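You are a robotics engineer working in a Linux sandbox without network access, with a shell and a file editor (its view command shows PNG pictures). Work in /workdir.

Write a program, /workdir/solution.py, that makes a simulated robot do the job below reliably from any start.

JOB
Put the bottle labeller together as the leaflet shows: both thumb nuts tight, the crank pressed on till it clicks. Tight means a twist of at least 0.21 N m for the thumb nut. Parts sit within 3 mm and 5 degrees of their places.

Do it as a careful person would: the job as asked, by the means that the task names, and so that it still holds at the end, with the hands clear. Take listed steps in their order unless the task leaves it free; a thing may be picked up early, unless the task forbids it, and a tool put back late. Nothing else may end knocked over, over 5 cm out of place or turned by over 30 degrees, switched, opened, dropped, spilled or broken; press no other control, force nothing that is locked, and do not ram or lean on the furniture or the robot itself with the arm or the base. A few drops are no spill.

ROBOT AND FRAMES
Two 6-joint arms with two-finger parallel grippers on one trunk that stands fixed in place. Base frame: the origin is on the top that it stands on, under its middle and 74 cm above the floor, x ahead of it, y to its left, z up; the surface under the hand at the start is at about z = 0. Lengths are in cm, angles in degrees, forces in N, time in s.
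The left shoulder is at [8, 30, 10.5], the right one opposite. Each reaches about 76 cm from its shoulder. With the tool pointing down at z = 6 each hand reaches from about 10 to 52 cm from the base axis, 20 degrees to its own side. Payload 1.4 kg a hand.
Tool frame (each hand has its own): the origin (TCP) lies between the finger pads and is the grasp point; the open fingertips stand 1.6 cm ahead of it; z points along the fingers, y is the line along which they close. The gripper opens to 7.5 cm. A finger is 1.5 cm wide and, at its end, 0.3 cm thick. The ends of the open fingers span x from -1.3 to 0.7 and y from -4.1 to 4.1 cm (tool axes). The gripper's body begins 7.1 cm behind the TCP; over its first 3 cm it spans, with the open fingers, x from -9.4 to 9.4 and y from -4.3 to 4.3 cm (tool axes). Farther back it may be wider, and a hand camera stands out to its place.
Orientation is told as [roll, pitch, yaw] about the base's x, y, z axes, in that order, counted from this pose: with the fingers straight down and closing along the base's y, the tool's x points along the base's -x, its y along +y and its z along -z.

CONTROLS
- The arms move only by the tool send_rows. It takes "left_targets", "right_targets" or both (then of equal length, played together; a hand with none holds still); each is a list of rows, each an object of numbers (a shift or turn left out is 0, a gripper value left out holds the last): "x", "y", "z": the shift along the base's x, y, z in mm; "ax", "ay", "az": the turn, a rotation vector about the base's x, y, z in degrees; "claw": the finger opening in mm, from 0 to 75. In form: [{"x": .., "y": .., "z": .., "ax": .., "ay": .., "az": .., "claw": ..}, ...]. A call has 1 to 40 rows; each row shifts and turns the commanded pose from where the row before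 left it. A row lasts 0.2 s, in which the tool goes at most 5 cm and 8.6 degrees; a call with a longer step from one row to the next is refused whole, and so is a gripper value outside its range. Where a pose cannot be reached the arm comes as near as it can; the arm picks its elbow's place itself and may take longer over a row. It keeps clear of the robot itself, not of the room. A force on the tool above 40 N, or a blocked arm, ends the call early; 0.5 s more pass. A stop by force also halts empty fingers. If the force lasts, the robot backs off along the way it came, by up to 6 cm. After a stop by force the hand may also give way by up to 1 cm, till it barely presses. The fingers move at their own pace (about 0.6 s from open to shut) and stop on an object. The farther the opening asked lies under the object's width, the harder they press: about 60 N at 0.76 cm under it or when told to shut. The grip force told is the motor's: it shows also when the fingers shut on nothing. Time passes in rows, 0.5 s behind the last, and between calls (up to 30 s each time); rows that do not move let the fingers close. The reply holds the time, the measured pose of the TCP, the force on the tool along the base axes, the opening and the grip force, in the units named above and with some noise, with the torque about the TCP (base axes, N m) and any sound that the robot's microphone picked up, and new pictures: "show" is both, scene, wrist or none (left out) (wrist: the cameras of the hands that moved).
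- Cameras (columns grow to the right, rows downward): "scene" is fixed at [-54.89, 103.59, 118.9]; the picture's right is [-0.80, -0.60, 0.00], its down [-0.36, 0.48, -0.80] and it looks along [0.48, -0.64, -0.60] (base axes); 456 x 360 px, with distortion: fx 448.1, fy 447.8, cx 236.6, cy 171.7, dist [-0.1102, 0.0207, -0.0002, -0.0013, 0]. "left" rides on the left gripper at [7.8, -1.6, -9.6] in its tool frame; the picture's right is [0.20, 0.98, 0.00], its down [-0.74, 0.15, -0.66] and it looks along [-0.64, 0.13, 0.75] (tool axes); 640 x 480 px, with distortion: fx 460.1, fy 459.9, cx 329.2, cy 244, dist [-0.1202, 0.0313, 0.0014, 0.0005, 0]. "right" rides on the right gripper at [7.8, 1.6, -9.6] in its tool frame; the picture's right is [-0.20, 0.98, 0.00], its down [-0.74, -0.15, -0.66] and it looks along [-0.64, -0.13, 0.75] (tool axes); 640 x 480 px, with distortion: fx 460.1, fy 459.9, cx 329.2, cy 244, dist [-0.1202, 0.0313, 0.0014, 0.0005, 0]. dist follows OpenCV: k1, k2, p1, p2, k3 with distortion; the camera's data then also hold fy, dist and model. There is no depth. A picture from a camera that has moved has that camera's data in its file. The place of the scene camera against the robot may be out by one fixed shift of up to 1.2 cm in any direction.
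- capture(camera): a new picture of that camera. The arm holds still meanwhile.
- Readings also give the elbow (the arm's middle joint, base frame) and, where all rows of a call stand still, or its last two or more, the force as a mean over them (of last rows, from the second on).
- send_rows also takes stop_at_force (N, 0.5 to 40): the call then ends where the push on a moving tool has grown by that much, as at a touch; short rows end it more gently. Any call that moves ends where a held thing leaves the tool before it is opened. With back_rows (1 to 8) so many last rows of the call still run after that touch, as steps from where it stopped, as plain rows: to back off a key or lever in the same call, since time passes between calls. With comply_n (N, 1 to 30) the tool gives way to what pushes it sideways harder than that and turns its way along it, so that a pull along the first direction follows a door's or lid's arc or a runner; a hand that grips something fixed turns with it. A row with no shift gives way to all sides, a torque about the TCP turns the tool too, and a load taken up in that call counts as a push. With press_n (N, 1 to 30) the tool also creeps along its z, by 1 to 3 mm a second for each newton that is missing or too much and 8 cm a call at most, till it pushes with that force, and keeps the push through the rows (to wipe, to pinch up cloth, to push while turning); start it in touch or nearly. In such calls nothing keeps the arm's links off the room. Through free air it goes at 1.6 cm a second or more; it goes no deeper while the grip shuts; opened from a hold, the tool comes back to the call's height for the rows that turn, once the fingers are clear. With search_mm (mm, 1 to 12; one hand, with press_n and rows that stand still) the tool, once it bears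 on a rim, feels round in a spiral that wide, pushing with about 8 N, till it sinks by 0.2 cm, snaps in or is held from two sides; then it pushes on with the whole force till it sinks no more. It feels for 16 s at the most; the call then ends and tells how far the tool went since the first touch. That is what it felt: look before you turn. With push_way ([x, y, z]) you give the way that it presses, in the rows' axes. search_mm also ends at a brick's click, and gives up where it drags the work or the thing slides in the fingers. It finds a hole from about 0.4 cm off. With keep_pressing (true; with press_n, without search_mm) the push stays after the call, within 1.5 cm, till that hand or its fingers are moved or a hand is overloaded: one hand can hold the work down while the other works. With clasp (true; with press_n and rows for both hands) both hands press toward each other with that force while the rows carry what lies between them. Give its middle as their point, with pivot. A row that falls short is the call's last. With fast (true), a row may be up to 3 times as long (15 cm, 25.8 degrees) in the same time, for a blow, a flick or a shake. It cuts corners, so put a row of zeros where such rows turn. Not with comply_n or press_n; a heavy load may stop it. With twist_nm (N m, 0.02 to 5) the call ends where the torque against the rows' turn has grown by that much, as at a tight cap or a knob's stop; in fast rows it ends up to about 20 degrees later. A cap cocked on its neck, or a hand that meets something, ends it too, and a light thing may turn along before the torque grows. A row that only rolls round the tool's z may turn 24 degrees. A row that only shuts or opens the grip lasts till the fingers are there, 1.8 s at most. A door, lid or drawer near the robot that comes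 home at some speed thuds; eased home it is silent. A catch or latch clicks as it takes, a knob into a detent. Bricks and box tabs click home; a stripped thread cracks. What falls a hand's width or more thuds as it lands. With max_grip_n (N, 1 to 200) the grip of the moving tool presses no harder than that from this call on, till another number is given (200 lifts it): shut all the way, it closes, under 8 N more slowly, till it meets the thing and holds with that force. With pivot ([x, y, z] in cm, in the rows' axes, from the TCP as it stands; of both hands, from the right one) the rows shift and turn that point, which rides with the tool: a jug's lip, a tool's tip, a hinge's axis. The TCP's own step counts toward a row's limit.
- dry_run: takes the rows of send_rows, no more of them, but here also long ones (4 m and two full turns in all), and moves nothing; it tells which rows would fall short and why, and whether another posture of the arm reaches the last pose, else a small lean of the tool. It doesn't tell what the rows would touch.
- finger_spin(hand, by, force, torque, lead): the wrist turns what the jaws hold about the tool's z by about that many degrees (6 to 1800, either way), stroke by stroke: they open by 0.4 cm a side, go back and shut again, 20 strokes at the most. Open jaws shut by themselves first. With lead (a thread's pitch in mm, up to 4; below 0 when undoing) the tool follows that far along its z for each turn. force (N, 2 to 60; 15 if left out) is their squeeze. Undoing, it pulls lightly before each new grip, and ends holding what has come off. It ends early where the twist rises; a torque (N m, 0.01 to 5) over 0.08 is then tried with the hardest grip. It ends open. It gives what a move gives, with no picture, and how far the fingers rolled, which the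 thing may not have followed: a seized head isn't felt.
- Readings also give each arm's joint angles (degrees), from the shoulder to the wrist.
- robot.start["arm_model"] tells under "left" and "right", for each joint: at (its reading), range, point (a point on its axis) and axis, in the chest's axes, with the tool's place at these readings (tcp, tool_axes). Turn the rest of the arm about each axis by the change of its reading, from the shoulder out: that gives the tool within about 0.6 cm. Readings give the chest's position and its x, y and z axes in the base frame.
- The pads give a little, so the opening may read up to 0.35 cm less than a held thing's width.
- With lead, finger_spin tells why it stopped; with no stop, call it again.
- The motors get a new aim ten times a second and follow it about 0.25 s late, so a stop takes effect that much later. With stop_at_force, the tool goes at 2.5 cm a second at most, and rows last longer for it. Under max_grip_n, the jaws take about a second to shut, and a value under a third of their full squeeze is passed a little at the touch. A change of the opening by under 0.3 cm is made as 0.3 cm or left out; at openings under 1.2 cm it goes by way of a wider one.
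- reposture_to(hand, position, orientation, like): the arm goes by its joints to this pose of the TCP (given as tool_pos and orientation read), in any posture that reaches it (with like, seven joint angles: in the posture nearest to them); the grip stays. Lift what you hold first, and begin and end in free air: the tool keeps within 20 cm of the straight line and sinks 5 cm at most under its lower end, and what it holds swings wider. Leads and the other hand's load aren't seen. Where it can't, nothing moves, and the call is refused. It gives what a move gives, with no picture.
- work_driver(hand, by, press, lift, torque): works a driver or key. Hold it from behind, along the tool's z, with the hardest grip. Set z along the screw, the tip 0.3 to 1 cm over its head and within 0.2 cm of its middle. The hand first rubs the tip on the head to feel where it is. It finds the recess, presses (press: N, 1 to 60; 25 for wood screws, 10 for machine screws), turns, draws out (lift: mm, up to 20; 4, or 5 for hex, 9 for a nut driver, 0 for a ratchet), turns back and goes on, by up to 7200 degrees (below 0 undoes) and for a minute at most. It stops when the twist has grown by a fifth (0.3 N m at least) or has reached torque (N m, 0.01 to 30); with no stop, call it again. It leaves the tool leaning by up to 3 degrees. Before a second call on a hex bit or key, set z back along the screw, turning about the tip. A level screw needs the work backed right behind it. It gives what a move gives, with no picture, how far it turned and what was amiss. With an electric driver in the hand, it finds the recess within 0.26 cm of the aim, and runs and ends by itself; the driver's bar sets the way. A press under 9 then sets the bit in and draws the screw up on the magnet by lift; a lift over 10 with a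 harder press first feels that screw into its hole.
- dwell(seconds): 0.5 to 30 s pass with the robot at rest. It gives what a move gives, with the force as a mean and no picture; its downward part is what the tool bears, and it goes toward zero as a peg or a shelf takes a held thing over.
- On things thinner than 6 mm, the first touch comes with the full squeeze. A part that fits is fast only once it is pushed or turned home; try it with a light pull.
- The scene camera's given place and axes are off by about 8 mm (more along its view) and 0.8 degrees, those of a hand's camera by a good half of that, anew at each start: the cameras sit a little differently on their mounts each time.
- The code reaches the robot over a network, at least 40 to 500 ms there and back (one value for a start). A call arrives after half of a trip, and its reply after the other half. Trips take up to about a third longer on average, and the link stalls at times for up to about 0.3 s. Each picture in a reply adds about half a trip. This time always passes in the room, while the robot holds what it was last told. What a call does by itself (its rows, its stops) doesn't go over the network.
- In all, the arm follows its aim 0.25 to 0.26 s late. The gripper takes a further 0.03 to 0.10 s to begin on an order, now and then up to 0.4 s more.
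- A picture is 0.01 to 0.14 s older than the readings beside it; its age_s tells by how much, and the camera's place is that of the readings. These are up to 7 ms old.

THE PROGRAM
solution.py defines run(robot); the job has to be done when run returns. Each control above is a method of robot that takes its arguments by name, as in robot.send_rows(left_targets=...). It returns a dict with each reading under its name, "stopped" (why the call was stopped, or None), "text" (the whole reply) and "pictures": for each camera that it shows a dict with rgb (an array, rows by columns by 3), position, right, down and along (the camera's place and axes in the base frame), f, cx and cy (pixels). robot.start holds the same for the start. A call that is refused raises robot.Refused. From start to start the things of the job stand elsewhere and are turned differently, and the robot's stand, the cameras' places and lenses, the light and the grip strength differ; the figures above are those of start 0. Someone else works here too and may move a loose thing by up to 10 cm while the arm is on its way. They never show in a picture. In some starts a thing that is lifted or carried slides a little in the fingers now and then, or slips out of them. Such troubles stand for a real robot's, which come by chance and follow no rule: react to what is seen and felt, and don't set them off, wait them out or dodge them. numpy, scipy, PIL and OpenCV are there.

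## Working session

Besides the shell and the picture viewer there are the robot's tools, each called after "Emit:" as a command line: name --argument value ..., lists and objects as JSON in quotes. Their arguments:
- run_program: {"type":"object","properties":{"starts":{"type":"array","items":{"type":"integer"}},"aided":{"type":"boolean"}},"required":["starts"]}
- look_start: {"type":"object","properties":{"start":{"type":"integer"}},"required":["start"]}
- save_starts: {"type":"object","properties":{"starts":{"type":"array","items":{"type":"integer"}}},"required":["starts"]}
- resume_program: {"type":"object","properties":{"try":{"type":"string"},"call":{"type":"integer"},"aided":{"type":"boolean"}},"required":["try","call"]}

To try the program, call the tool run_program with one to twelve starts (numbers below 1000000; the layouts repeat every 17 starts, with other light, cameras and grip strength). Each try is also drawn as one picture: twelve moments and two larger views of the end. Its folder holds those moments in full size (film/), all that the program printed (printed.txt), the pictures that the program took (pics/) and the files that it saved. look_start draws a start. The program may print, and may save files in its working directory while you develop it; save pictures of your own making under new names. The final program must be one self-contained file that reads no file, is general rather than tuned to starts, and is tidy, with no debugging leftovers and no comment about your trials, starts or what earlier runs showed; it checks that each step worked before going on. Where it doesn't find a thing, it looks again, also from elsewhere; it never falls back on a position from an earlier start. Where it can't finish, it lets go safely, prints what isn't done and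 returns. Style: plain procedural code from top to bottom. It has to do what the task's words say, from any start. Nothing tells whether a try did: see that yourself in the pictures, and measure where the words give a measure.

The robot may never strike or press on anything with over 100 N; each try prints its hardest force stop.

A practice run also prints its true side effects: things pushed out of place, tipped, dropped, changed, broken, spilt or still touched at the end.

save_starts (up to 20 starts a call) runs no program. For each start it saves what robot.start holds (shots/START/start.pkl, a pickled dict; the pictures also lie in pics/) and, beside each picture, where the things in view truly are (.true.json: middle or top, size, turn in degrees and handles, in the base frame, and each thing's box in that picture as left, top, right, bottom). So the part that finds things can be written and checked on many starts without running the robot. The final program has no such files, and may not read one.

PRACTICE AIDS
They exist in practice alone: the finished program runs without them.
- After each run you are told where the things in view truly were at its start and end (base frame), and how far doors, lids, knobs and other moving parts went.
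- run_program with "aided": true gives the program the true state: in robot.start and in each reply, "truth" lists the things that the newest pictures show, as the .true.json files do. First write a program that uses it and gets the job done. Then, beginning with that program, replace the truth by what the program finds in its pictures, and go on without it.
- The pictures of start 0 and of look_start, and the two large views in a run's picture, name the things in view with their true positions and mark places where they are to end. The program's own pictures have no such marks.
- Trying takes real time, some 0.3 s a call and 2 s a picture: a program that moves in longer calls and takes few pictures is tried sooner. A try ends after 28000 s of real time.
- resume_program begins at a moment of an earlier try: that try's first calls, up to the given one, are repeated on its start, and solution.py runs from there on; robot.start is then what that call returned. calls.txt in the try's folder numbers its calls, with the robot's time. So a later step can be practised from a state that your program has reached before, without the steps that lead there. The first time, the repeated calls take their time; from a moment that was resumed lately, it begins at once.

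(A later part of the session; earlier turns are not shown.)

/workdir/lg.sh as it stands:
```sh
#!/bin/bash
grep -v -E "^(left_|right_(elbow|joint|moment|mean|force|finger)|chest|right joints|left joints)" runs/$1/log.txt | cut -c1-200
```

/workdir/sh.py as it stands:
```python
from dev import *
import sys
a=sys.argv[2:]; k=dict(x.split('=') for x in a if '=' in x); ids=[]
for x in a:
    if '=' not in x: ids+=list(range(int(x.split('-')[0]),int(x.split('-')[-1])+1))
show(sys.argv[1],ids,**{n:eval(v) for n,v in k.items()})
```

```bash
cd /workdir && ./lg.sh 011_start1 | grep -v -E " (lower|over|follow) " | cut -c1-170 | head -230
```

```text
  57    130 found reel plate score=0.79 at=[40.08 24.09 1.91]
  57    130 found label reel score=0.77 at=[25.20 23.92 3.22]
  57    130 found reel cover score=0.81 at=[42.66 11.12 1.91]
  57    130 found thumb nut 1 score=0.75 at=[28.51 7.80 1.48]
  57    130 found press roller score=0.71 at=[26.29 -54.46 3.12]
  57    130 found bridge bar score=0.60 at=[24.19 -44.15 1.95]
  57    130 found thumb nut 2 score=0.72 at=[26.60 16.39 1.49]
  57    130 found peel plate score=0.57 at=[41.62 -53.66 3.53]
  57    130 found winding spool score=0.65 at=[46.92 -54.49 3.36]
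  57    130 found crank score=0.60 at=[37.97 -43.75 1.74]
  57    130 found guide roller 1 score=0.66 at=[35.92 -32.24 3.37]
  57    130 found guide roller 2 score=0.58 at=[17.46 -53.57 1.27]
  57    130 mount reel plate real=83.57
  63    174 locate reel plate score=0.72 moved=[0.2 2.5 -0.0 0.1 -0.4 -0.0] pic27
  63    174 check reel plate beside=32.38 over=-0.79 lean=0.00
  63    174 plan reel plate hand=left final=True costs=[0.24 0.43 1.70] tilts=[24.00 24.00] at=[40.10 24.34 1.91]
  68    185 approach reel plate score=0.70 moved=[1.1 -1.1 0.3 0.1 -0.0 0.0] pic30
  75    193 closed reel plate width=3.55 off=[-0.06 0.00 -0.11] force=35.90
  80    202 load reel plate share=0.74 count=276 all=[0.74 0.33 0.48 0.14 0.23 0.39 0.47 0.20] moved=[-0.3 0.2 0.8 -0.3 0.1 0.1] pic31
  80    202 deck deck share=0.70 count=281 moved=[0.6 0.6 1.1 -0.2 -0.1 0.0] pic31
  83    204 load reel plate share=0.74 count=276 all=[0.74 0.32 0.33 0.15 0.22 0.40 0.47 0.17] moved=[-0.0 0.0 0.0 -0.0 -0.0 0.0] pic32
  83    204 deck deck share=0.69 count=295 moved=[1.7 1.2 1.3 -0.2 -0.1 0.2] pic32
 117    254 locate reel plate score=0.74 moved=[-2.6 -0.8 -0.8 0.8 0.2 0.0] pic33
 117    254 check reel plate beside=0.09 over=-0.01 lean=0.00
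 117    254 mount label reel real=125.35
 124    285 locate label reel score=0.62 moved=[0.1 0.9 0.1 0.6 0.2 -0.0] pic36
 124    285 check label reel beside=33.63 over=-1.00 lean=0.00
 124    285 plan label reel hand=left final=True costs=[0.25 0.22 0.63] tilts=[30.00 30.00] at=[25.21 24.02 3.23]
 128    294 approach label reel score=0.70 moved=[0.8 -0.5 -1.1 0.6 -0.2 0.0] pic39
 135    303 closed label reel width=5.66 off=[-0.02 -0.00 -0.25] force=15.90
 140    312 load label reel share=0.66 count=272 all=[0.66 0.41 0.28 0.24 0.31 0.41 0.39 0.29] moved=[-0.6 0.1 0.9 -0.2 -0.8 0.1] pic40
 140    312 deck deck share=0.71 count=312 moved=[-1.0 -0.7 1.0 -0.3 -0.1 -0.4] pic40
 143    314 load label reel share=0.68 count=272 all=[0.68 0.44 0.27 0.23 0.25 0.38 0.36 0.26] moved=[-0.4 0.1 0.4 0.0 -0.1 -0.0] pic41
 143    314 deck deck share=0.70 count=333 moved=[-0.8 -0.2 1.1 -0.2 -0.1 -0.3] pic41
 174    360 locate label reel score=0.67 moved=[-1.2 -1.6 0.4 0.2 0.1 0.0] pic42
 174    360 check label reel beside=0.24 over=0.12 lean=0.00
 174    360 mount reel cover real=165.23
 180    373 locate reel cover score=0.71 moved=[0.2 2.0 0.9 0.2 -0.3 0.0] pic45
 180    373 check reel cover beside=19.90 over=-4.97 lean=0.00
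 180    373 plan reel cover hand=left final=True costs=[0.34 0.53 1.70] tilts=[24.00 24.00] at=[42.68 11.31 2.00]
 185    378 approach reel cover score=0.72 moved=[0.9 -0.9 0.7 -0.1 -0.2 0.0] pic48
 192    386 closed reel cover width=2.48 off=[0.04 -0.00 0.00] force=36.30
 197    393 load reel cover share=0.74 count=239 all=[0.74 0.34 0.43 0.23 0.28 0.42 0.38 0.22] moved=[0.6 0.1 1.1 -0.2 -0.4 0.1] pic49
 197    393 deck deck share=0.70 count=310 moved=[-1.4 -2.1 1.1 -0.2 -0.1 0.1] pic49
 200    396 load reel cover share=0.73 count=239 all=[0.73 0.34 0.36 0.17 0.27 0.42 0.48 0.27] moved=[-0.0 0.0 0.0 -0.0 -0.0 0.0] pic50
 200    396 deck deck share=0.71 count=316 moved=[-1.1 -1.9 1.0 -0.2 -0.2 0.1] pic50
 223    427 locate reel cover score=0.67 moved=[0.5 1.3 -0.2 -0.2 0.7 -0.0] pic51
 223    427 check reel cover beside=0.06 over=0.11 lean=0.00
 223    427 mount thumb nut 1 real=198.00
 229    443 locate thumb nut 1 score=0.68 moved=[0.5 0.1 -0.4 -1.8 -3.5 -0.2] pic54
 229    443 check thumb nut 1 beside=17.50 over=-7.35 lean=0.00
 229    443 plan thumb nut 1 hand=right final=True costs=[1.36 0.00 0.00] tilts=[0.26 0.26] at=[28.56 7.81 1.44]
 235    460 approach thumb nut 1 score=0.56 moved=[-0.8 -0.7 0.2 -0.1 0.0 -0.0] pic57
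 242    468 closed thumb nut 1 width=2.85 off=[0.04 0.00 0.07] force=35.70
 247    475 load thumb nut 1 share=0.71 count=63 all=[0.71 0.25 0.37 0.38 0.48 0.41 0.44 0.41] moved=[0.1 -0.2 -0.1 0.0 -0.5 0.0] pic58
 247    475 deck deck share=0.54 count=418 moved=[-1.6 -0.9 -0.2 0.1 0.0 -0.0] pic58
 250    477 load thumb nut 1 share=0.68 count=63 all=[0.68 0.30 0.44 0.32 0.44 0.31 0.54 0.46] moved=[-0.1 -0.0 0.1 0.0 -0.1 0.0] pic59
 250    477 deck deck share=0.55 count=413 moved=[-1.8 -0.8 0.1 0.1 -0.0 -0.0] pic59
 257    485 turn  ran=True went=[-1.1 1.0 -0.3 0.5 0.2 -29.5] moment=[-0.10 0.09 0.09] force=[0.70 1.10 2.80] width=2.85
 267    502 locate thumb nut 1 score=0.53 moved=[0.9 0.6 1.5 2.1 2.2 0.0] pic60
 267    502 check thumb nut 1 beside=0.09 over=0.73 lean=0.00
 272    508 approach thumb nut 1 score=0.59 moved=[-0.1 0.1 -0.1 0.0 -0.0 0.0] pic63
 281    521 turn  ran=True went=[0.4 0.4 -0.6 -0.1 -0.0 -77.2] moment=[0.00 -0.04 0.08] force=[2.30 0.10 0.60] width=2.96
 288    534 turn  ran=True went=[0.1 -0.8 -0.9 -0.3 1.2 -77.0] moment=[0.01 -0.09 0.08] force=[0.10 1.50 0.60] width=2.89
 295    547 turn  ran=True went=[0.3 -0.4 -1.1 -0.1 0.9 -77.2] moment=[-0.01 -0.04 0.06] force=[-0.20 0.60 2.00] width=2.96
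 302    560 turn  ran=True went=[-0.1 0.7 -1.2 0.1 0.9 -77.1] moment=[-0.06 0.09 0.04] force=[2.10 0.60 2.30] width=2.89
 309    573 turn  ran=True went=[-0.1 0.3 -0.9 -0.2 1.1 -76.8] moment=[-0.06 0.05 0.07] force=[0.70 1.40 2.30] width=2.96
 316    586 turn  ran=True went=[-0.1 -0.4 -1.1 -0.2 0.9 -77.4] moment=[-0.02 -0.17 0.09] force=[-1.40 -1.10 0.50] width=2.89
 323    600 turn  ran=True went=[-0.1 0.3 -0.8 -0.4 0.7 -77.2] moment=[-0.08 -0.01 0.03] force=[0.80 0.50 3.20] width=2.96
 330    613 turn  ran=True went=[-0.4 0.1 -0.6 -0.6 0.7 -76.8] moment=[-0.06 0.04 0.04] force=[1.00 -0.10 2.30] width=2.89
 337    626 turn  ran=True went=[-0.4 -0.2 -0.7 0.0 1.0 -76.9] moment=[-0.01 -0.07 0.07] force=[1.20 -0.60 2.30] width=2.96
 344    639 turn  ran=True went=[-0.1 0.2 -1.0 -0.2 0.8 -77.0] moment=[-0.06 -0.05 0.08] force=[0.60 0.40 1.30] width=2.89
 351    652 turn  ran=True went=[-0.7 0.2 -0.2 -0.4 0.5 -76.9] moment=[-0.03 -0.10 0.07] force=[1.40 0.30 3.40] width=2.96
 358    666 turn  ran=True went=[-0.1 0.3 -0.8 -0.2 0.8 -77.5] moment=[-0.01 0.06 0.08] force=[2.10 1.00 3.10] width=2.89
 365    679 turn  ran=True went=[0.4 1.4 -1.0 -0.3 0.8 -77.1] moment=[-0.06 -0.03 0.04] force=[0.00 0.30 2.30] width=2.92
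 372    692 turn  ran=True went=[0.0 0.4 -1.0 -0.4 0.8 -77.2] moment=[0.01 -0.12 0.03] force=[1.30 1.00 1.00] width=2.89
 379    705 turn  ran=True went=[-0.1 0.1 -0.6 -0.4 0.8 -76.8] moment=[-0.07 -0.02 0.06] force=[1.20 0.90 3.50] width=2.96
 386    718 turn  ran=True went=[-0.5 0.5 -0.7 -0.4 1.3 -76.9] moment=[-0.06 0.09 0.04] force=[2.80 1.90 2.40] width=2.89
 397    741 locate thumb nut 1 score=0.58 moved=[-0.5 0.2 2.4 -2.1 -0.7 -0.0] pic64
 397    741 check thumb nut 1 beside=0.05 over=0.24 lean=0.00
 402    748 approach thumb nut 1 score=0.52 moved=[-0.1 -0.5 0.0 0.0 0.1 0.0] pic67
 411    760 turn  ran=True went=[0.1 1.7 -0.7 -0.6 -0.0 -71.3] moment=[0.04 -0.05 0.05] force=[0.00 1.00 0.30] width=2.92
 418    773 turn  ran=True went=[-0.4 0.6 -0.8 -0.2 0.9 -71.2] moment=[-0.02 -0.11 0.00] force=[-1.20 -0.70 0.90] width=2.92
 425    786 turn  ran=True went=[-0.7 1.5 -0.9 -0.5 0.6 -71.0] moment=[-0.05 -0.02 0.09] force=[1.80 0.00 2.80] width=2.89
 432    798 turn  ran=True went=[-0.4 0.4 -1.5 -0.6 0.4 -71.1] moment=[-0.03 -0.02 -0.02] force=[-0.30 -1.20 1.60] width=2.92
 439    811 turn  ran=True went=[-0.7 1.1 -1.1 -0.8 0.9 -71.0] moment=[0.01 -0.07 0.09] force=[1.70 -0.50 2.80] width=2.92
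 446    824 turn  ran=True went=[-1.1 0.7 -0.9 -1.0 0.6 -70.8] moment=[-0.01 -0.03 0.04] force=[0.90 -0.20 3.40] width=2.89
 453    837 turn  ran=True went=[-0.8 1.6 -2.0 -0.9 0.9 -71.0] moment=[-0.02 0.06 0.07] force=[1.90 0.40 3.00] width=2.89
 460    849 turn  ran=True went=[-0.9 1.2 -0.9 -0.4 0.9 -71.2] moment=[-0.08 0.04 0.07] force=[2.20 1.50 4.40] width=2.92
 467    862 turn  ran=True went=[-0.9 0.9 -1.1 -0.5 0.9 -71.0] moment=[-0.04 -0.03 0.04] force=[1.50 0.60 3.60] width=2.92
 474    875 turn  ran=True went=[-0.6 1.1 -0.8 -0.6 0.5 -71.2] moment=[-0.04 0.04 0.06] force=[2.00 -0.40 2.60] width=2.89
 481    887 turn  ran=True went=[-1.0 0.5 -1.3 -1.1 0.6 -71.3] moment=[-0.07 0.02 0.07] force=[2.20 0.60 2.90] width=2.89
 488    900 turn  ran=True went=[-0.4 0.6 -0.7 -0.2 0.4 -71.2] moment=[-0.05 -0.03 0.06] force=[-0.30 0.30 1.50] width=2.92
 495    913 turn  ran=True went=[-0.7 0.7 -0.5 -0.6 0.7 -71.0] moment=[-0.03 -0.05 0.06] force=[1.20 0.80 3.00] width=2.92
 502    927 turn  ran=True went=[-0.5 0.4 -1.8 -1.0 0.8 -70.8] moment=[-0.04 -0.04 0.00] force=[0.90 1.50 3.00] width=2.92
 509    941 turn  ran=True went=[-1.0 1.2 -3.6 -1.3 0.6 -70.8] moment=[-0.04 0.06 0.09] force=[2.30 1.40 2.10] width=2.96
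 516    955 turn  ran=True went=[-0.3 2.1 -2.4 -1.1 0.2 -71.0] moment=[-0.02 0.01 0.09] force=[2.70 -0.20 3.00] width=2.96
 528    985 locate thumb nut 1 score=0.55 moved=[-0.8 0.2 0.5 0.2 4.0 0.0] pic68
 528    985 check thumb nut 1 beside=0.09 over=0.05 lean=0.00
 533    997 approach thumb nut 1 score=0.52 moved=[-0.6 -0.6 -0.3 0.0 0.2 -0.0] pic71
 542   1010 turn  ran=True went=[0.2 6.6 -0.1 0.2 0.4 -71.0] moment=[0.01 0.02 0.08] force=[2.40 1.80 0.20] width=2.96
 549   1025 turn  ran=True went=[-1.2 2.5 -4.7 -1.0 1.0 -70.9] moment=[-0.02 -0.05 0.05] force=[1.10 -0.30 2.10] width=2.96
 556   1039 turn  ran=True went=[-0.7 2.4 -2.2 -0.9 0.8 -71.0] moment=[-0.02 -0.07 0.09] force=[0.50 -0.70 1.10] width=2.96
 563 ! {'stopped': 'stopped in row 7 (right hand): the torque grew by the amount asked; the commanded pose is now the measured one', 'stopped in row 7 (right hand)': 'the
 563   1050 turn  ran=False went=[-1.4 0.2 -2.4 -0.7 -0.2 -28.3] moment=[-0.06 0.03 0.03] force=[-2.40 -1.40 -2.60] width=2.89
 569 ! {'stopped': 'stopped in row 8 (right hand): the torque grew by the amount asked; the commanded pose is now the measured one', 'stopped in row 8 (right hand)': 'the
 569   1061 turn  ran=False went=[0.8 -0.7 -0.3 -0.5 -0.5 -7.0] moment=[-0.16 0.06 0.06] force=[-1.40 -0.10 -0.30] width=2.85
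 578   1074 locate thumb nut 1 score=0.55 moved=[-0.1 0.4 -0.5 -0.9 -1.2 -0.0] pic72
 578   1074 check thumb nut 1 beside=0.04 over=-0.05 lean=0.00
 578   1074 mount guide roller 1 real=517.52
 585   1095 locate guide roller 1 score=0.61 moved=[-1.5 -1.3 0.5 0.4 0.5 -0.0] pic75
 585   1095 check guide roller 1 beside=18.93 over=-0.80 lean=0.38
 585   1095 plan guide roller 1 hand=right final=True costs=[0.18 0.27 0.31] tilts=[14.62 15.00] at=[35.77 -32.37 3.42]
 590   1105 approach guide roller 1 score=0.70 moved=[0.4 0.9 -0.2 -0.1 0.1 0.0] pic78
 597   1112 closed guide roller 1 width=2.04 off=[-0.09 -0.00 -0.17] force=53.30
 602   1120 load guide roller 1 share=0.64 count=77 all=[0.64 0.56 0.44 0.41 0.33 0.43 0.40 0.29] moved=[0.2 0.2 0.1 -0.1 0.0 0.0] pic79
 602   1120 deck deck share=0.58 count=310 moved=[2.6 2.9 -1.8 0.1 0.1 -0.0] pic79
 605   1122 load guide roller 1 share=0.65 count=77 all=[0.65 0.53 0.45 0.41 0.39 0.44 0.38 0.31] moved=[0.0 0.0 -0.1 0.0 -0.1 -0.0] pic80
 605   1122 deck deck share=0.58 count=306 moved=[2.4 2.8 -1.8 0.1 0.1 -0.1] pic80
 611   1127 look guide roller 1  pic81
 612   1131 wiggle  radius=0.25 went=[2.0 2.2 -0.1 0.8 -0.7 -0.3] force=[-0.80 -0.50 5.80]
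 613   1135 wiggle  radius=0.40 went=[2.8 3.0 -0.1 1.0 -0.5 -0.6] force=[0.40 -0.20 5.40]
 614   1138 wiggle  radius=0.55 went=[3.2 3.2 -0.3 1.1 -0.2 -0.5] force=[0.30 -0.40 5.80]
 615   1142 wiggle  radius=0.70 went=[3.3 2.4 -0.2 0.8 -0.4 -0.3] force=[1.50 0.40 6.60]
 621   1148 load guide roller 1 share=0.63 count=77 all=[0.63 0.52 0.42 0.40 0.38 0.43 0.39 0.32] moved=[0.0 0.0 -0.0 -0.0 0.1 0.0] pic82
 621   1148 deck deck share=0.59 count=310 moved=[3.3 1.3 -1.4 0.1 0.0 -0.2] pic82
 624   1150 load guide roller 1 share=0.67 count=77 all=[0.67 0.59 0.41 0.40 0.38 0.45 0.39 0.28] moved=[0.2 0.0 -0.0 0.0 0.2 -0.0] pic83
 624   1150 deck deck share=0.57 count=304 moved=[3.0 1.6 -1.8 0.0 0.0 -0.2] pic83
 629   1153 look guide roller 1  pic84
 630   1157 wiggle  radius=0.25 went=[2.3 2.0 -0.2 0.6 -0.3 -0.6] force=[1.20 0.80 5.80]
 631   1161 wiggle  radius=0.40 went=[3.2 3.1 -0.2 1.0 -0.6 -0.6] force=[-0.90 0.10 4.90]
 632   1165 wiggle  radius=0.55 went=[3.8 2.2 -0.1 0.8 -0.3 -0.8] force=[0.20 -0.80 5.90]
 633   1169 wiggle  radius=0.70 went=[4.0 1.9 -0.0 0.9 -0.2 -0.7] force=[0.90 -0.10 5.80]
 639   1174 load guide roller 1 share=0.64 count=77 all=[0.64 0.53 0.46 0.42 0.37 0.40 0.40 0.31] moved=[-0.0 0.0 -0.0 -0.0 -0.1 0.0] pic85
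 639   1174 deck deck share=0.60 count=309 moved=[2.5 2.5 -1.5 0.1 0.0 -0.1] pic85
 642   1176 load guide roller 1 share=0.68 count=77 all=[0.68 0.58 0.41 0.42 0.36 0.43 0.37 0.27] moved=[-0.1 -0.0 0.1 0.0 -0.0 -0.0] pic86
 642   1176 deck deck share=0.59 count=305 moved=[2.4 2.8 -1.8 0.1 0.1 -0.1] pic86
 647   1180 look guide roller 1  pic87
 648   1184 wiggle  radius=0.25 went=[1.9 2.3 -0.1 0.6 -0.8 -0.5] force=[-1.30 0.30 5.10]
 649   1188 wiggle  radius=0.40 went=[2.9 3.8 0.0 0.9 -0.8 -0.5] force=[1.80 0.90 5.70]
 650   1191 wiggle  radius=0.55 went=[3.5 3.7 0.4 1.0 -0.5 -0.7] force=[0.90 0.20 5.40]
 651   1195 wiggle  radius=0.70 went=[4.1 3.5 0.4 0.8 -0.6 -0.7] force=[1.80 -0.40 5.50]
 653   1198 trouble  text=the guide roller 1 did not go onto its place | None
 656   1203 load guide roller 1 share=0.63 count=75 all=[0.63 0.39 0.30 0.29 0.29 0.39 0.27 0.25] moved=[-1.8 -0.0 0.2 0.1 -1.9 -0.0] pic88
 666   1215 mount guide roller 1 real=613.48
 675   1238 locate guide roller 1 score=0.54 moved=[0.2 -2.0 -0.7 -0.2 0.4 0.0] pic89
 675   1238 check guide roller 1 beside=11.36 over=-1.50 lean=0.00
 675   1238 plan guide roller 1 hand=right final=True costs=[0.17 0.27 0.31] tilts=[15.00 15.00] at=[19.97 -8.12 2.68]
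 680   1248 approach guide roller 1 score=0.51 moved=[0.0 0.4 0.3 -0.1 -0.2 0.0] pic92
 687   1256 closed guide roller 1 width=2.04 off=[0.02 0.00 -0.04] force=53.30
 692   1262 load guide roller 1 share=0.68 count=78 all=[0.68 0.55 0.45 0.43 0.39 0.45 0.45 0.30] moved=[0.4 0.4 0.3 -0.1 -0.0 0.0] pic93
 692   1262 deck deck share=0.59 count=303 moved=[1.7 1.9 -1.4 0.1 0.0 -0.2] pic93
 695   1264 load guide roller 1 share=0.62 count=78 all=[0.62 0.55 0.49 0.42 0.34 0.38 0.39 0.26] moved=[-0.1 0.0 -0.1 -0.0 -0.2 0.0] pic94
 695   1264 deck deck share=0.58 count=299 moved=[1.7 2.1 -1.5 0.1 0.1 -0.2] pic94
 702   1270 look guide roller 1  pic95
 703   1274 wiggle  radius=0.25 went=[1.7 2.1 -0.3 0.6 -0.6 -0.7] force=[-0.20 -0.90 5.30]
 704   1277 wiggle  radius=0.40 went=[3.1 3.0 -0.1 0.7 -0.7 -1.0] force=[1.00 -0.20 8.10]
 705   1281 wiggle  radius=0.55 went=[3.4 3.8 0.2 1.2 -0.5 -0.8] force=[0.90 0.60 7.00]
 706   1285 wiggle  radius=0.70 went=[3.6 3.9 0.1 1.0 -0.4 -0.7] force=[1.00 0.30 7.80]
 712   1290 load guide roller 1 share=0.67 count=78 all=[0.67 0.50 0.47 0.42 0.37 0.38 0.41 0.30] moved=[0.2 -0.0 0.0 0.0 0.3 -0.0] pic96
 712   1290 deck deck share=0.59 count=305 moved=[2.0 1.9 -1.3 0.1 0.1 -0.2] pic96
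 715   1292 load guide roller 1 share=0.70 count=78 all=[0.70 0.56 0.45 0.41 0.37 0.42 0.41 0.30] moved=[-0.0 0.0 -0.0 0.0 -0.0 -0.0] pic97
 715   1292 deck deck share=0.58 count=296 moved=[1.2 2.7 -1.4 0.0 0.0 -0.0] pic97
 720   1296 look guide roller 1  pic98
 721   1300 wiggle  radius=0.25 went=[1.2 2.0 -0.2 0.6 -0.6 -1.2] force=[0.50 -0.30 6.60]
 722   1304 wiggle  radius=0.40 went=[2.1 2.9 0.0 0.8 -0.6 -1.1] force=[0.40 -0.60 5.00]
 723   1308 wiggle  radius=0.55 went=[2.4 3.5 0.1 0.9 -0.5 -1.0] force=[1.10 -0.40 5.70]
 724   1312 wiggle  radius=0.70 went=[2.7 3.3 0.2 0.9 -0.5 -1.0] force=[1.20 1.10 5.30]
 730   1317 load guide roller 1 share=0.68 count=79 all=[0.68 0.59 0.46 0.42 0.39 0.45 0.40 0.31] moved=[0.3 -0.0 -0.0 0.1 0.3 -0.0] pic99
 730   1317 deck deck share=0.59 count=309 moved=[2.0 1.8 -1.2 0.1 0.0 -0.3] pic99
 733   1318 load guide roller 1 share=0.64 count=78 all=[0.64 0.54 0.45 0.39 0.38 0.40 0.39 0.30] moved=[-0.4 -0.0 -0.1 0.1 -0.5 -0.0] pic100
 733   1318 deck deck share=0.60 count=301 moved=[1.8 2.1 -1.1 0.1 0.1 -0.3] pic100
 763   1361 locate guide roller 1 score=0.53 moved=[-0.2 -0.5 -0.3 0.3 -0.4 -0.0] pic101
 763   1361 check guide roller 1 beside=0.03 over=0.06 lean=0.00
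 763   1361 mount guide roller 2 real=708.81
 770   1382 locate guide roller 2 score=0.60 moved=[0.3 0.1 0.1 0.3 -1.9 1.1] pic104
 770   1382 check guide roller 2 beside=37.29 over=-2.86 lean=89.48
 770   1382 plan guide roller 2 hand=right final=True costs=[0.48 0.29 1.09] tilts=[37.48 52.00] at=[17.49 -53.55 1.28]
 775   1395 approach guide roller 2 score=0.70 moved=[-0.5 0.7 0.4 0.0 -0.1 0.1] pic107
 782   1402 closed guide roller 2 width=2.07 off=[-0.03 -0.00 -0.05] force=53.40
 788   1419 load guide roller 2 share=0.62 count=58 all=[0.62 0.53 0.42 0.39 0.39 0.42 0.52 0.44] moved=[0.3 0.1 -0.9 -0.1 0.5 0.1] pic108
 788   1419 deck deck share=0.45 count=137 moved=[-0.0 1.8 0.3 0.1 0.1 0.0] pic108
 791   1421 load guide roller 2 share=0.67 count=58 all=[0.67 0.54 0.52 0.40 0.41 0.50 0.46 0.49] moved=[-0.3 0.0 -0.3 -0.0 -0.2 0.0] pic109
 791   1421 deck deck share=0.44 count=139 moved=[0.3 2.1 0.0 0.1 0.1 0.2] pic109
 799   1427 look guide roller 2  pic110
 800   1431 wiggle  radius=0.25 went=[1.3 5.4 0.4 1.6 -0.4 -0.2] force=[-0.10 0.70 4.10]
 801   1435 wiggle  radius=0.40 went=[1.3 5.0 0.4 1.6 -0.5 -0.3] force=[-1.50 0.30 2.90]
 802   1439 wiggle  radius=0.55 went=[1.3 4.1 0.7 1.4 0.1 -0.6] force=[1.50 -1.10 3.70]
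 803   1443 wiggle  radius=0.70 went=[2.6 4.0 0.6 1.6 -0.1 -0.7] force=[2.00 -1.40 4.90]
 809   1448 load guide roller 2 share=0.57 count=58 all=[0.57 0.52 0.48 0.42 0.36 0.46 0.48 0.43] moved=[0.0 -0.1 -0.1 0.0 -0.2 -0.1] pic111
 809   1448 deck deck share=0.45 count=140 moved=[0.6 0.9 0.4 0.2 0.1 -0.0] pic111
 812   1450 load guide roller 2 share=0.66 count=58 all=[0.66 0.55 0.50 0.41 0.36 0.51 0.43 0.45] moved=[0.1 0.0 0.1 -0.0 -0.2 0.0] pic112
 812   1450 deck deck share=0.42 count=142 moved=[0.2 2.3 -0.1 0.1 0.0 0.3] pic112
 820   1456 look guide roller 2  pic113
 821   1460 wiggle  radius=0.25 went=[-0.2 -1.2 -10.1 -0.5 0.7 -0.4] force=[0.10 -0.80 0.30]
 845   1503 locate guide roller 2 score=0.63 moved=[-0.4 -0.6 -0.7 -0.6 0.4 -0.0] pic114
 845   1503 check guide roller 2 beside=0.01 over=0.05 lean=0.00
 845   1503 mount press roller real=787.76
 851   1518 locate press roller score=0.70 moved=[0.0 0.2 1.5 0.2 -0.4 0.0] pic117
 851   1518 check press roller beside=29.23 over=-0.87 lean=0.00
 851   1518 plan press roller hand=right final=True costs=[0.28 0.56 0.00] tilts=[0.26 0.26] at=[26.30 -54.44 3.27]
 857   1535 approach press roller score=0.60 moved=[0.8 1.4 1.1 -0.2 -0.3 -0.0] pic120
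 864   1542 closed press roller width=3.11 off=[-0.01 -0.00 -0.15] force=52.70
 869   1556 load press roller share=0.80 count=101 all=[0.80 0.42 0.75 0.39 0.33 0.45 0.30 0.24] moved=[-0.2 -0.4 1.3 0.2 -0.7 0.0] pic121
 869   1556 deck deck share=0.64 count=380 moved=[-0.9 0.5 -0.3 -0.1 0.1 0.2] pic121
 872   1558 load press roller share=0.81 count=99 all=[0.81 0.47 0.50 0.39 0.27 0.40 0.33 0.25] moved=[-0.2 -0.1 0.2 0.0 0.1 0.0] pic122
 872   1558 deck deck share=0.64 count=385 moved=[-1.2 0.2 -0.5 -0.0 0.1 0.2] pic122
 896   1589 locate press roller score=0.61 moved=[-0.8 1.1 1.3 0.0 0.1 -0.0] pic123
 896   1589 check press roller beside=0.09 over=-0.05 lean=0.00
 896   1589 mount bridge bar real=824.75
 903   1610 locate bridge bar score=0.69 moved=[-1.5 1.3 1.4 -0.6 7.4 0.1] pic126
 903   1610 check bridge bar beside=24.60 over=-5.24 lean=0.00
 903   1610 plan bridge bar hand=right final=True costs=[0.37 0.38 0.00] tilts=[0.26 0.26] at=[24.04 -44.02 2.09]
 908   1622 approach bridge bar score=0.76 moved=[1.0 0.3 -0.5 0.3 0.0 0.2] pic129
 915   1630 closed bridge bar width=2.52 off=[-0.07 0.00 -0.16] force=52.90
 921   1643 load bridge bar share=0.73 count=161 all=[0.73 0.44 0.70 0.52 0.47 0.52 0.45 0.51] moved=[-1.3 -0.1 1.5 -0.1 -1.2 -0.2] pic130
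 921   1643 deck deck share=0.57 count=210 moved=[0.6 -0.5 -2.0 0.1 0.0 -0.3] pic130
 924   1645 load bridge bar share=0.78 count=161 all=[0.78 0.42 0.54 0.55 0.48 0.52 0.47 0.49] moved=[-0.3 -0.0 0.1 0.0 -0.5 -0.1] pic131
 924   1645 deck deck share=0.59 count=221 moved=[0.7 -0.8 -2.1 0.0 0.1 -0.3] pic131
 946   1686 locate bridge bar score=0.51 moved=[0.7 0.5 1.4 -1.8 -1.6 -0.2] pic132
 946   1686 check bridge bar beside=0.05 over=-0.11 lean=0.00
 946   1686 mount thumb nut 2 real=865.24
 953   1708 locate thumb nut 2 score=0.67 moved=[-1.8 0.7 1.3 0.6 0.5 -0.0] pic135
 953   1708 check thumb nut 2 beside=38.30 over=-6.74 lean=0.00
 953   1708 plan thumb nut 2 hand=left final=False costs=[0.67 1.05 0.00] tilts=[0.26 0.26] at=[26.42 16.46 1.62]
 958   1714 approach thumb nut 2 score=0.64 moved=[1.3 -2.0 -0.8 -0.1 0.0 0.0] pic138
 965   1722 closed thumb nut 2 width=2.89 off=[-0.08 -0.00 -0.17] force=36.30
 968   1727 load thumb nut 2 share=0.63 count=62 all=[0.40 0.32 0.36 0.35 0.37 0.53 0.63 0.35] moved=[1.0 0.0 -0.4 -0.0 6.7 0.0] pic139
 985   1768 locate thumb nut 2 score=0.47 moved=[2.1 1.5 -0.7 0.7 -3.0 0.0] pic140
 985   1768 check thumb nut 2 beside=16.42 over=-7.58 lean=0.00
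```

View /workdir/runs/011_start1/film.png

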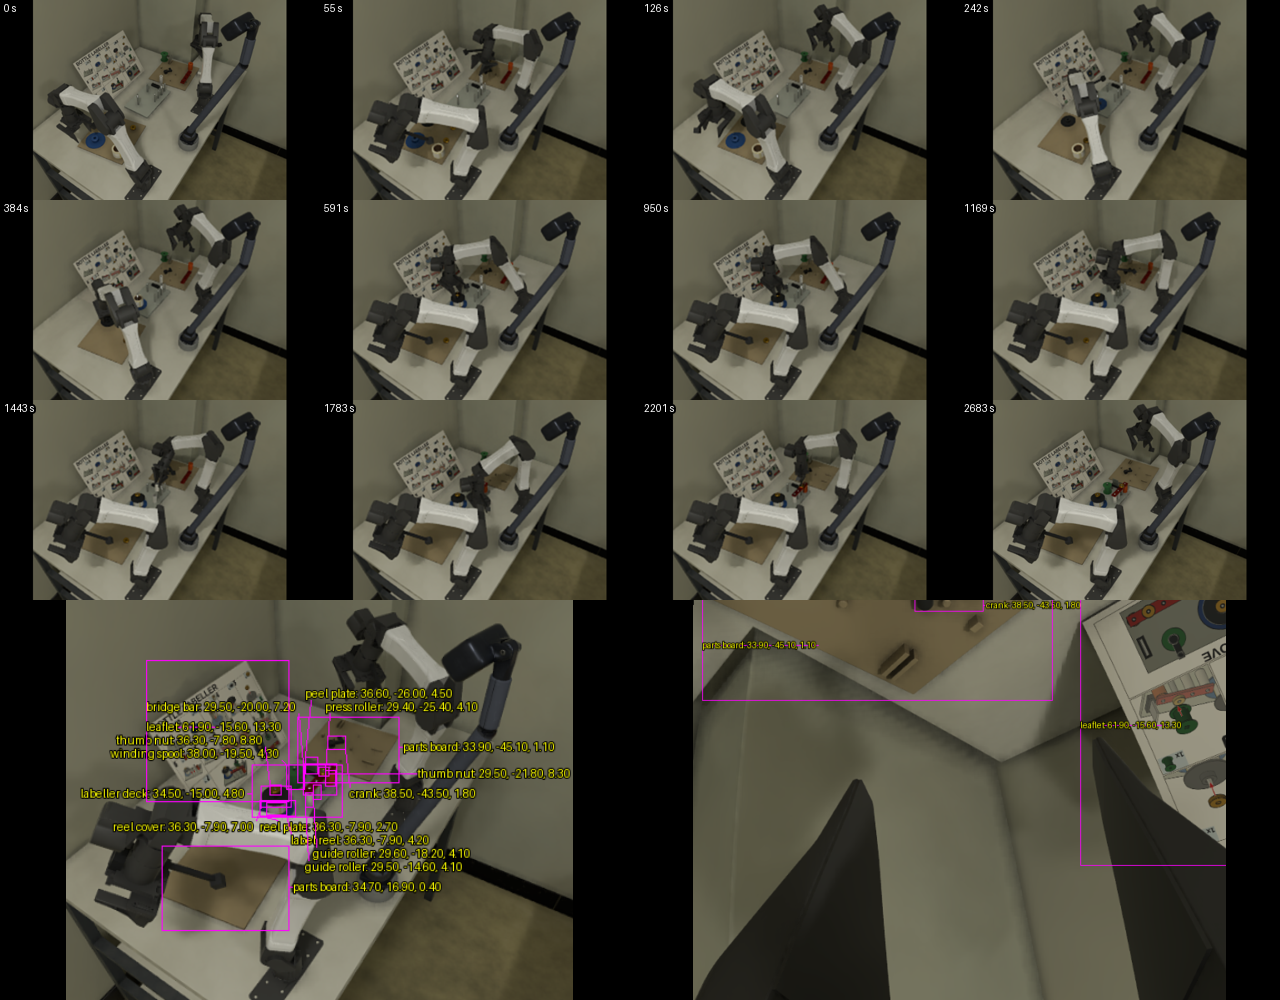

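```bash
cd /workdir && ./lg.sh 011_start1 | grep -v -E " (lower|over|follow) " | cut -c1-170 | tail -n +231 | head -120; ./lg.sh 011_start1 | awk '$1>=605 && $1<=612 || $1>=733 && $1<=745' | cut -c1-170
```

```text
 985   1768 plan thumb nut 2 hand=right final=True costs=[0.63 0.00 0.00] tilts=[0.26 0.26] at=[20.27 -7.96 0.82]
 991   1781 approach thumb nut 2 score=0.42 moved=[0.1 -0.2 0.1 -0.0 -0.0 0.0] pic143
 998   1789 closed thumb nut 2 width=2.89 off=[-0.00 0.00 0.05] force=36.20
1003   1798 load thumb nut 2 share=0.69 count=63 all=[0.58 0.27 0.69 0.45 0.41 0.52 0.49 0.39] moved=[-1.8 -0.2 3.4 0.0 -0.7 0.0] pic144
1003   1798 deck deck share=0.50 count=378 moved=[-0.6 -2.1 -0.4 0.0 0.0 -0.4] pic144
1006   1800 load thumb nut 2 share=0.70 count=63 all=[0.70 0.32 0.41 0.46 0.28 0.35 0.40 0.40] moved=[0.0 -0.1 -0.1 0.0 -0.1 0.0] pic145
1006   1800 deck deck share=0.49 count=384 moved=[-0.7 -2.0 -0.9 -0.1 0.1 -0.4] pic145
1015   1812 turn  ran=True went=[-0.1 1.4 -1.0 2.0 0.3 -113.4] moment=[-0.09 -0.03 0.06] force=[1.10 -0.50 5.60] width=2.89
1026   1837 locate thumb nut 2 score=0.32 moved=[0.8 1.8 1.3 7.8 -1.7 0.2] pic146
1040 ! {'right hand out of reach, approached as far as the arm can': 'row 25 (row 25: joint 6 at its end (1 is at the shoulder); short by 0.7 cm and 2.0 degrees)'}
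1040   1871 trouble  text=the right hand was stopped on its way | None
1043   1875 mount thumb nut 2 real=942.40
1060   1918 search thumb nut 2 score=0.69 at=[29.36 -21.79 8.31]
1068   1942 locate thumb nut 2 score=0.63 moved=[-2.2 0.8 -0.2 -0.5 0.7 -0.0] pic162
1068   1942 check thumb nut 2 beside=0.03 over=0.66 lean=0.00
1074   1957 approach thumb nut 2 score=0.60 moved=[0.7 -0.2 -0.6 -0.0 0.0 -0.0] pic165
1083   1975 turn  ran=True went=[-1.1 -1.0 -2.4 1.2 -0.7 121.2] moment=[0.05 0.01 0.06] force=[0.50 0.80 2.10] width=2.89
1091   2000 turn  ran=True went=[-0.5 -0.8 -1.5 1.5 -1.3 121.0] moment=[-0.07 -0.01 0.08] force=[1.60 2.00 2.40] width=2.89
1099   2024 turn  ran=True went=[-0.6 -1.0 -1.1 1.7 -1.2 120.9] moment=[-0.02 -0.04 0.05] force=[2.10 0.80 0.10] width=2.89
1107   2049 turn  ran=True went=[-0.7 -0.9 -1.7 1.7 -1.1 120.9] moment=[-0.09 -0.05 0.09] force=[0.10 0.80 1.50] width=2.89
1115   2074 turn  ran=True went=[-0.6 -0.8 -0.8 1.1 -0.9 120.8] moment=[-0.10 0.00 0.07] force=[-0.60 0.60 -0.10] width=2.89
1123   2098 turn  ran=True went=[-0.8 -0.4 -1.4 1.3 -1.2 120.9] moment=[0.00 0.02 0.06] force=[1.90 1.60 -0.50] width=2.89
1131   2123 turn  ran=True went=[-0.2 -0.8 -1.3 1.4 -1.2 121.2] moment=[-0.06 -0.06 0.01] force=[0.70 1.20 1.50] width=2.89
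1139   2147 turn  ran=True went=[-0.7 -0.7 -1.7 1.5 -1.0 120.9] moment=[0.01 -0.03 0.07] force=[0.40 0.80 0.10] width=2.89
1147   2174 turn  ran=True went=[-2.2 -4.7 -2.5 0.7 -0.0 121.3] moment=[-0.04 -0.06 0.11] force=[-0.50 -0.70 1.10] width=2.92
1155 ! {'stopped': 'stopped in row 33 (right hand): the held thing left the tool; the commanded pose is now the measured one', 'stopped in row 33 (right hand)': 'the held
1155   2202 turn  ran=False went=[11.6 -19.1 -3.6 -4.2 5.3 164.6] moment=[-0.05 -0.01 -0.03] force=[1.60 -0.60 0.30] width=0.00
1155   2202 trouble  text=the right hand was stopped while it turned a nut | stopped in row 33 (right hand): the held thing left the tool; the commanded pose is now the m
1159   2207 mount thumb nut 2 real=1138.28
1168   2231 locate thumb nut 2 score=0.21 moved=[-1.1 0.6 0.2 10.2 8.1 -0.0] pic166
1183   2276 search thumb nut 2 score=0.56 at=[29.12 -21.79 7.56]
1189   2289 locate thumb nut 2 score=0.57 moved=[0.3 -0.5 1.2 -0.5 -0.2 0.0] pic176
1189   2289 check thumb nut 2 beside=0.05 over=0.01 lean=0.00
1194   2298 approach thumb nut 2 score=0.62 moved=[0.7 -0.4 -0.7 0.0 -0.1 0.0] pic179
1203 ! {'stopped': 'stopped in row 13 (right hand): the torque grew by the amount asked; the commanded pose is now the measured one', 'stopped in row 13 (right hand)': 't
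1203   2312 turn  ran=False went=[-0.1 3.5 -1.5 1.7 -0.6 -66.1] moment=[-0.01 0.00 0.00] force=[0.10 0.40 2.00] width=2.89
1209 ! {'stopped': 'stopped in row 6 (right hand): the torque grew by the amount asked; the commanded pose is now the measured one', 'stopped in row 6 (right hand)': 'the
1209   2322 turn  ran=False went=[-0.0 0.1 -0.2 0.2 -0.2 -4.5] moment=[0.06 -0.01 0.07] force=[0.30 0.30 -0.10] width=2.85
1218   2342 locate thumb nut 2 score=0.55 moved=[0.0 -0.7 1.5 -2.7 0.2 0.0] pic180
1218   2342 check thumb nut 2 beside=0.07 over=0.15 lean=0.00
1218   2342 mount peel plate real=1194.83
1225   2361 locate peel plate score=0.56 moved=[0.1 0.7 2.0 0.7 0.2 -0.8] pic183
1225   2361 check peel plate beside=28.03 over=-0.64 lean=0.00
1225   2361 plan peel plate hand=right final=True costs=[0.21 0.16 0.50] tilts=[24.00 24.00] at=[41.63 -53.59 3.72]
1230   2373 approach peel plate score=0.58 moved=[-1.9 -0.1 0.3 -0.0 0.2 -0.1] pic186
1237   2380 closed peel plate width=0.44 off=[-0.06 0.00 -0.03] force=52.90
1242   2388 load peel plate share=0.66 count=93 all=[0.66 0.54 0.60 0.48 0.41 0.54 0.57 0.47] moved=[0.2 0.3 0.0 -0.1 0.3 0.1] pic187
1242   2388 deck deck share=0.60 count=232 moved=[1.1 0.8 0.6 -0.2 -0.1 0.4] pic187
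1245   2390 load peel plate share=0.67 count=93 all=[0.67 0.60 0.56 0.61 0.46 0.58 0.55 0.49] moved=[-0.0 -0.1 0.0 0.1 0.0 -0.1] pic188
1245   2390 deck deck share=0.60 count=231 moved=[1.3 0.6 0.5 -0.2 -0.1 0.4] pic188
1252   2396 look peel plate  pic189
1253   2400 wiggle  radius=0.25 went=[1.8 -0.6 -0.2 0.0 -0.3 -0.5] force=[-0.20 0.20 2.00]
1254   2404 wiggle  radius=0.40 went=[4.0 -0.3 -0.1 0.2 -0.4 -0.6] force=[0.00 0.00 4.10]
1255   2408 wiggle  radius=0.55 went=[4.7 -0.2 0.1 0.1 -0.7 -0.6] force=[0.50 0.20 3.20]
1256   2412 wiggle  radius=0.70 went=[6.0 -0.7 0.1 0.2 -0.6 -0.7] force=[1.20 -0.40 4.10]
1262   2417 load peel plate share=0.63 count=93 all=[0.63 0.57 0.58 0.54 0.43 0.55 0.59 0.51] moved=[-0.1 -0.0 0.0 0.0 -0.1 0.0] pic190
1262   2417 deck deck share=0.62 count=227 moved=[1.3 -0.1 0.3 -0.1 -0.0 0.3] pic190
1265   2419 load peel plate share=0.67 count=93 all=[0.67 0.61 0.57 0.62 0.43 0.58 0.55 0.49] moved=[-0.1 -0.0 0.0 0.0 -0.1 -0.1] pic191
1265   2419 deck deck share=0.60 count=234 moved=[1.6 -0.1 0.4 -0.1 -0.1 0.2] pic191
1272   2424 look peel plate  pic192
1273   2428 wiggle  radius=0.25 went=[1.8 0.4 0.0 0.2 -0.5 -0.4] force=[0.10 0.40 5.20]
1274   2432 wiggle  radius=0.40 went=[3.2 0.6 -0.2 0.5 -0.5 -0.4] force=[0.00 -0.40 4.40]
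1275   2436 wiggle  radius=0.55 went=[4.8 0.6 -0.0 0.4 -0.9 -0.3] force=[0.80 0.50 5.00]
1276   2440 wiggle  radius=0.70 went=[5.6 0.5 0.3 0.5 -1.1 -0.4] force=[0.20 1.10 4.20]
1282   2445 load peel plate share=0.65 count=93 all=[0.65 0.58 0.57 0.41 0.43 0.56 0.58 0.50] moved=[-0.1 0.0 0.0 0.0 -0.1 0.1] pic193
1282   2445 deck deck share=0.61 count=224 moved=[1.4 0.1 0.5 -0.1 -0.1 0.3] pic193
1285   2447 load peel plate share=0.68 count=93 all=[0.68 0.57 0.59 0.47 0.43 0.59 0.54 0.51] moved=[-0.0 0.0 0.0 -0.1 0.0 -0.1] pic194
1285   2447 deck deck share=0.59 count=229 moved=[1.0 0.5 0.4 -0.1 -0.0 0.3] pic194
1292   2452 look peel plate  pic195
1293   2456 wiggle  radius=0.25 went=[-0.2 0.3 -9.2 0.1 0.4 -0.1] force=[0.20 -0.30 -1.50]
1308   2484 locate peel plate score=0.52 moved=[-0.2 -1.5 -0.3 0.5 1.1 -0.7] pic196
1308   2484 check peel plate beside=0.07 over=0.24 lean=0.00
1308   2484 mount winding spool real=1286.32
1314   2501 locate winding spool score=0.64 moved=[0.1 -1.4 1.5 -0.2 -0.8 -5.4] pic199
1314   2501 bore winding spool clear=[22.83 21.59 18.58 17.89 19.38 19.43 20.93 23.46 27.48 28.96 33.19 36.68 41.11 46.66 51.47 52.80 49.69 43.65 37.04 34.20 30.53 26.76 
1314   2501 check winding spool beside=36.20 over=-0.87 lean=0.10
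1314   2501 plan winding spool hand=right final=True costs=[0.32 0.22 0.63] tilts=[30.08 30.00] at=[46.94 -54.62 3.50]
1319   2508 approach winding spool score=0.71 moved=[-1.1 0.5 0.2 -0.5 0.1 -0.0] pic202
1326   2515 closed winding spool width=5.07 off=[-0.04 -0.00 0.00] force=53.40
1331   2526 load winding spool share=0.66 count=276 all=[0.66 0.36 0.24 0.26 0.28 0.37 0.34 0.27] moved=[-0.8 -0.2 -1.0 0.0 0.1 0.0] pic203
1331   2526 bore winding spool clear=[8.28 8.71 8.66 8.56 8.30 8.86 9.70 10.41 11.24 11.95 12.43 13.76 14.99 16.46 17.26 17.21 16.41 15.21 13.93 13.05 11.66 9.14 8.05 6.8
1331   2526 deck deck share=0.40 count=53 moved=[1.0 0.3 0.3 0.0 -0.0 -0.0] pic203
1334   2529 load winding spool share=0.67 count=279 all=[0.67 0.38 0.35 0.21 0.28 0.35 0.34 0.23] moved=[0.0 -0.0 -0.0 -0.0 -0.0 -0.0] pic204
1334   2529 bore winding spool clear=[8.01 7.76 8.06 7.95 7.72 8.23 8.97 9.85 10.58 11.33 11.97 12.48 13.85 14.75 16.25 17.02 17.07 16.35 15.15 14.01 12.83 11.50 9.77 8.4
1334   2529 deck deck share=0.44 count=51 moved=[1.5 -0.2 0.1 0.0 -0.0 -0.2] pic204
1363   2566 locate winding spool score=0.56 moved=[-1.8 -1.6 -0.5 -0.5 0.8 3.9] pic205
1363   2566 bore winding spool clear=[17.51 18.04 17.76 16.86 17.65 18.12 17.69 20.61 21.49 23.59 26.01 27.60 30.17 31.96 33.24 31.90 31.00 31.02 31.66 29.44 24.82 23.37 
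1363   2566 check winding spool beside=0.06 over=-0.07 lean=0.00
1363   2566 mount crank real=1330.36
1369   2580 locate crank score=0.37 moved=[-0.6 0.2 1.7 3.9 6.2 0.1] pic208
1369   2580 check crank beside=24.11 over=-7.39 lean=86.84
1369   2580 trouble  text=no grasp was found for the crank | None
1373   2586 mount crank real=1337.92
1380   2605 locate crank score=0.41 moved=[-0.8 -0.1 0.6 -1.8 -2.5 0.0] pic211
1380   2605 check crank beside=24.12 over=-7.33 lean=89.92
1380   2605 trouble  text=no grasp was found for the crank | None
1384   2611 mount crank real=1346.42
1391   2627 locate crank score=0.44 moved=[0.5 0.3 0.3 -0.5 -2.6 0.5] pic214
1391   2627 check crank beside=24.09 over=-7.30 lean=87.78
1391   2627 trouble  text=no grasp was found for the crank | None
1395   2633 mount crank real=1354.36
1402   2647 locate crank score=0.44 moved=[1.1 0.1 -0.7 -1.5 0.4 -0.7] pic217
1402   2647 check crank beside=24.20 over=-7.37 lean=87.12
1402   2647 trouble  text=no grasp was found for the crank | None
1406   2652 mount crank real=1362.13
1413   2670 locate crank score=0.44 moved=[-1.7 0.5 -0.4 1.4 2.9 0.4] pic220
1413   2670 check crank beside=24.16 over=-7.41 lean=89.75
1413   2670 trouble  text=no grasp was found for the crank | None
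 605   1122 load guide roller 1 share=0.65 count=77 all=[0.65 0.53 0.45 0.41 0.39 0.44 0.38 0.31] moved=[0.0 0.0 -0.1 0.0 -0.1 -0.0] pic80
 605   1122 deck deck share=0.58 count=306 moved=[2.4 2.8 -1.8 0.1 0.1 -0.1] pic80
 605   1122 over guide roller 1 miss=[-0.3 -0.0 -8.6 -0.1 0.3 -0.2]
 606   1123 over guide roller 1 miss=[0.3 -0.4 -6.0 0.0 0.2 -0.3]
 607   1124 over guide roller 1 miss=[0.5 -0.2 -4.6 -0.1 -0.1 -0.2]
 608   1125 over guide roller 1 miss=[-0.4 -0.4 -3.4 -0.1 -0.1 -0.2]
 609   1126 over guide roller 1 miss=[-0.3 -0.4 -3.4 -0.0 -0.1 -0.2]
 610   1127 lower  height=6.57 sag=0.53 miss=[-0.1 -1.1 -65.7 -0.2 0.2 0.2] force=[0.60 0.20 5.60]
 611   1127 look guide roller 1  pic81
 612   1131 wiggle  radius=0.25 went=[2.0 2.2 -0.1 0.8 -0.7 -0.3] force=[-0.80 -0.50 5.80]
 733   1318 load guide roller 1 share=0.64 count=78 all=[0.64 0.54 0.45 0.39 0.38 0.40 0.39 0.30] moved=[-0.4 -0.0 -0.1 0.1 -0.5 -0.0] pic100
 733   1318 deck deck share=0.60 count=301 moved=[1.8 2.1 -1.1 0.1 0.1 -0.3] pic100
 733   1318 over guide roller 1 miss=[-0.8 0.2 -7.2 -0.2 0.6 -0.3]
 734   1320 over guide roller 1 miss=[-0.8 0.4 -6.9 -0.4 0.5 -0.1]
 735   1320 over guide roller 1 miss=[-0.7 0.2 -5.9 -0.4 0.5 0.0]
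 736   1321 over guide roller 1 miss=[0.4 -0.4 -4.0 -0.1 0.3 -0.2]
 737   1322 over guide roller 1 miss=[0.6 0.1 -3.5 -0.1 0.1 0.0]
 738   1323 over guide roller 1 miss=[0.4 0.2 -2.5 -0.1 -0.0 0.1]
 740   1325 lower  height=5.84 sag=-0.08 miss=[2.0 1.6 -58.4 0.3 -0.4 0.1] force=[-1.20 -0.70 0.00]
 741   1326 lower  height=5.21 sag=-0.10 miss=[2.2 1.0 -52.1 0.2 -0.4 0.0] force=[0.20 -0.10 0.60]
 742   1327 lower  height=4.68 sag=-0.04 miss=[2.1 1.4 -46.8 0.2 -0.4 0.1] force=[0.20 -0.60 0.30]
 743   1328 lower  height=4.07 sag=-0.05 miss=[2.1 1.5 -40.7 0.2 -0.4 0.1] force=[-0.70 0.70 -0.10]
 744   1330 lower  height=3.45 sag=-0.07 miss=[2.4 1.4 -34.5 0.2 -0.4 0.1] force=[-0.10 0.20 0.80]
 745   1330 lower  height=2.84 sag=-0.08 miss=[2.4 1.3 -28.4 0.3 -0.4 0.1] force=[0.10 0.50 1.00]
```

```bash
cd /workdir && python sh.py 011_start1 80 81 100 109 110 122 s=1 cols=3
```

```text
(no output)
```

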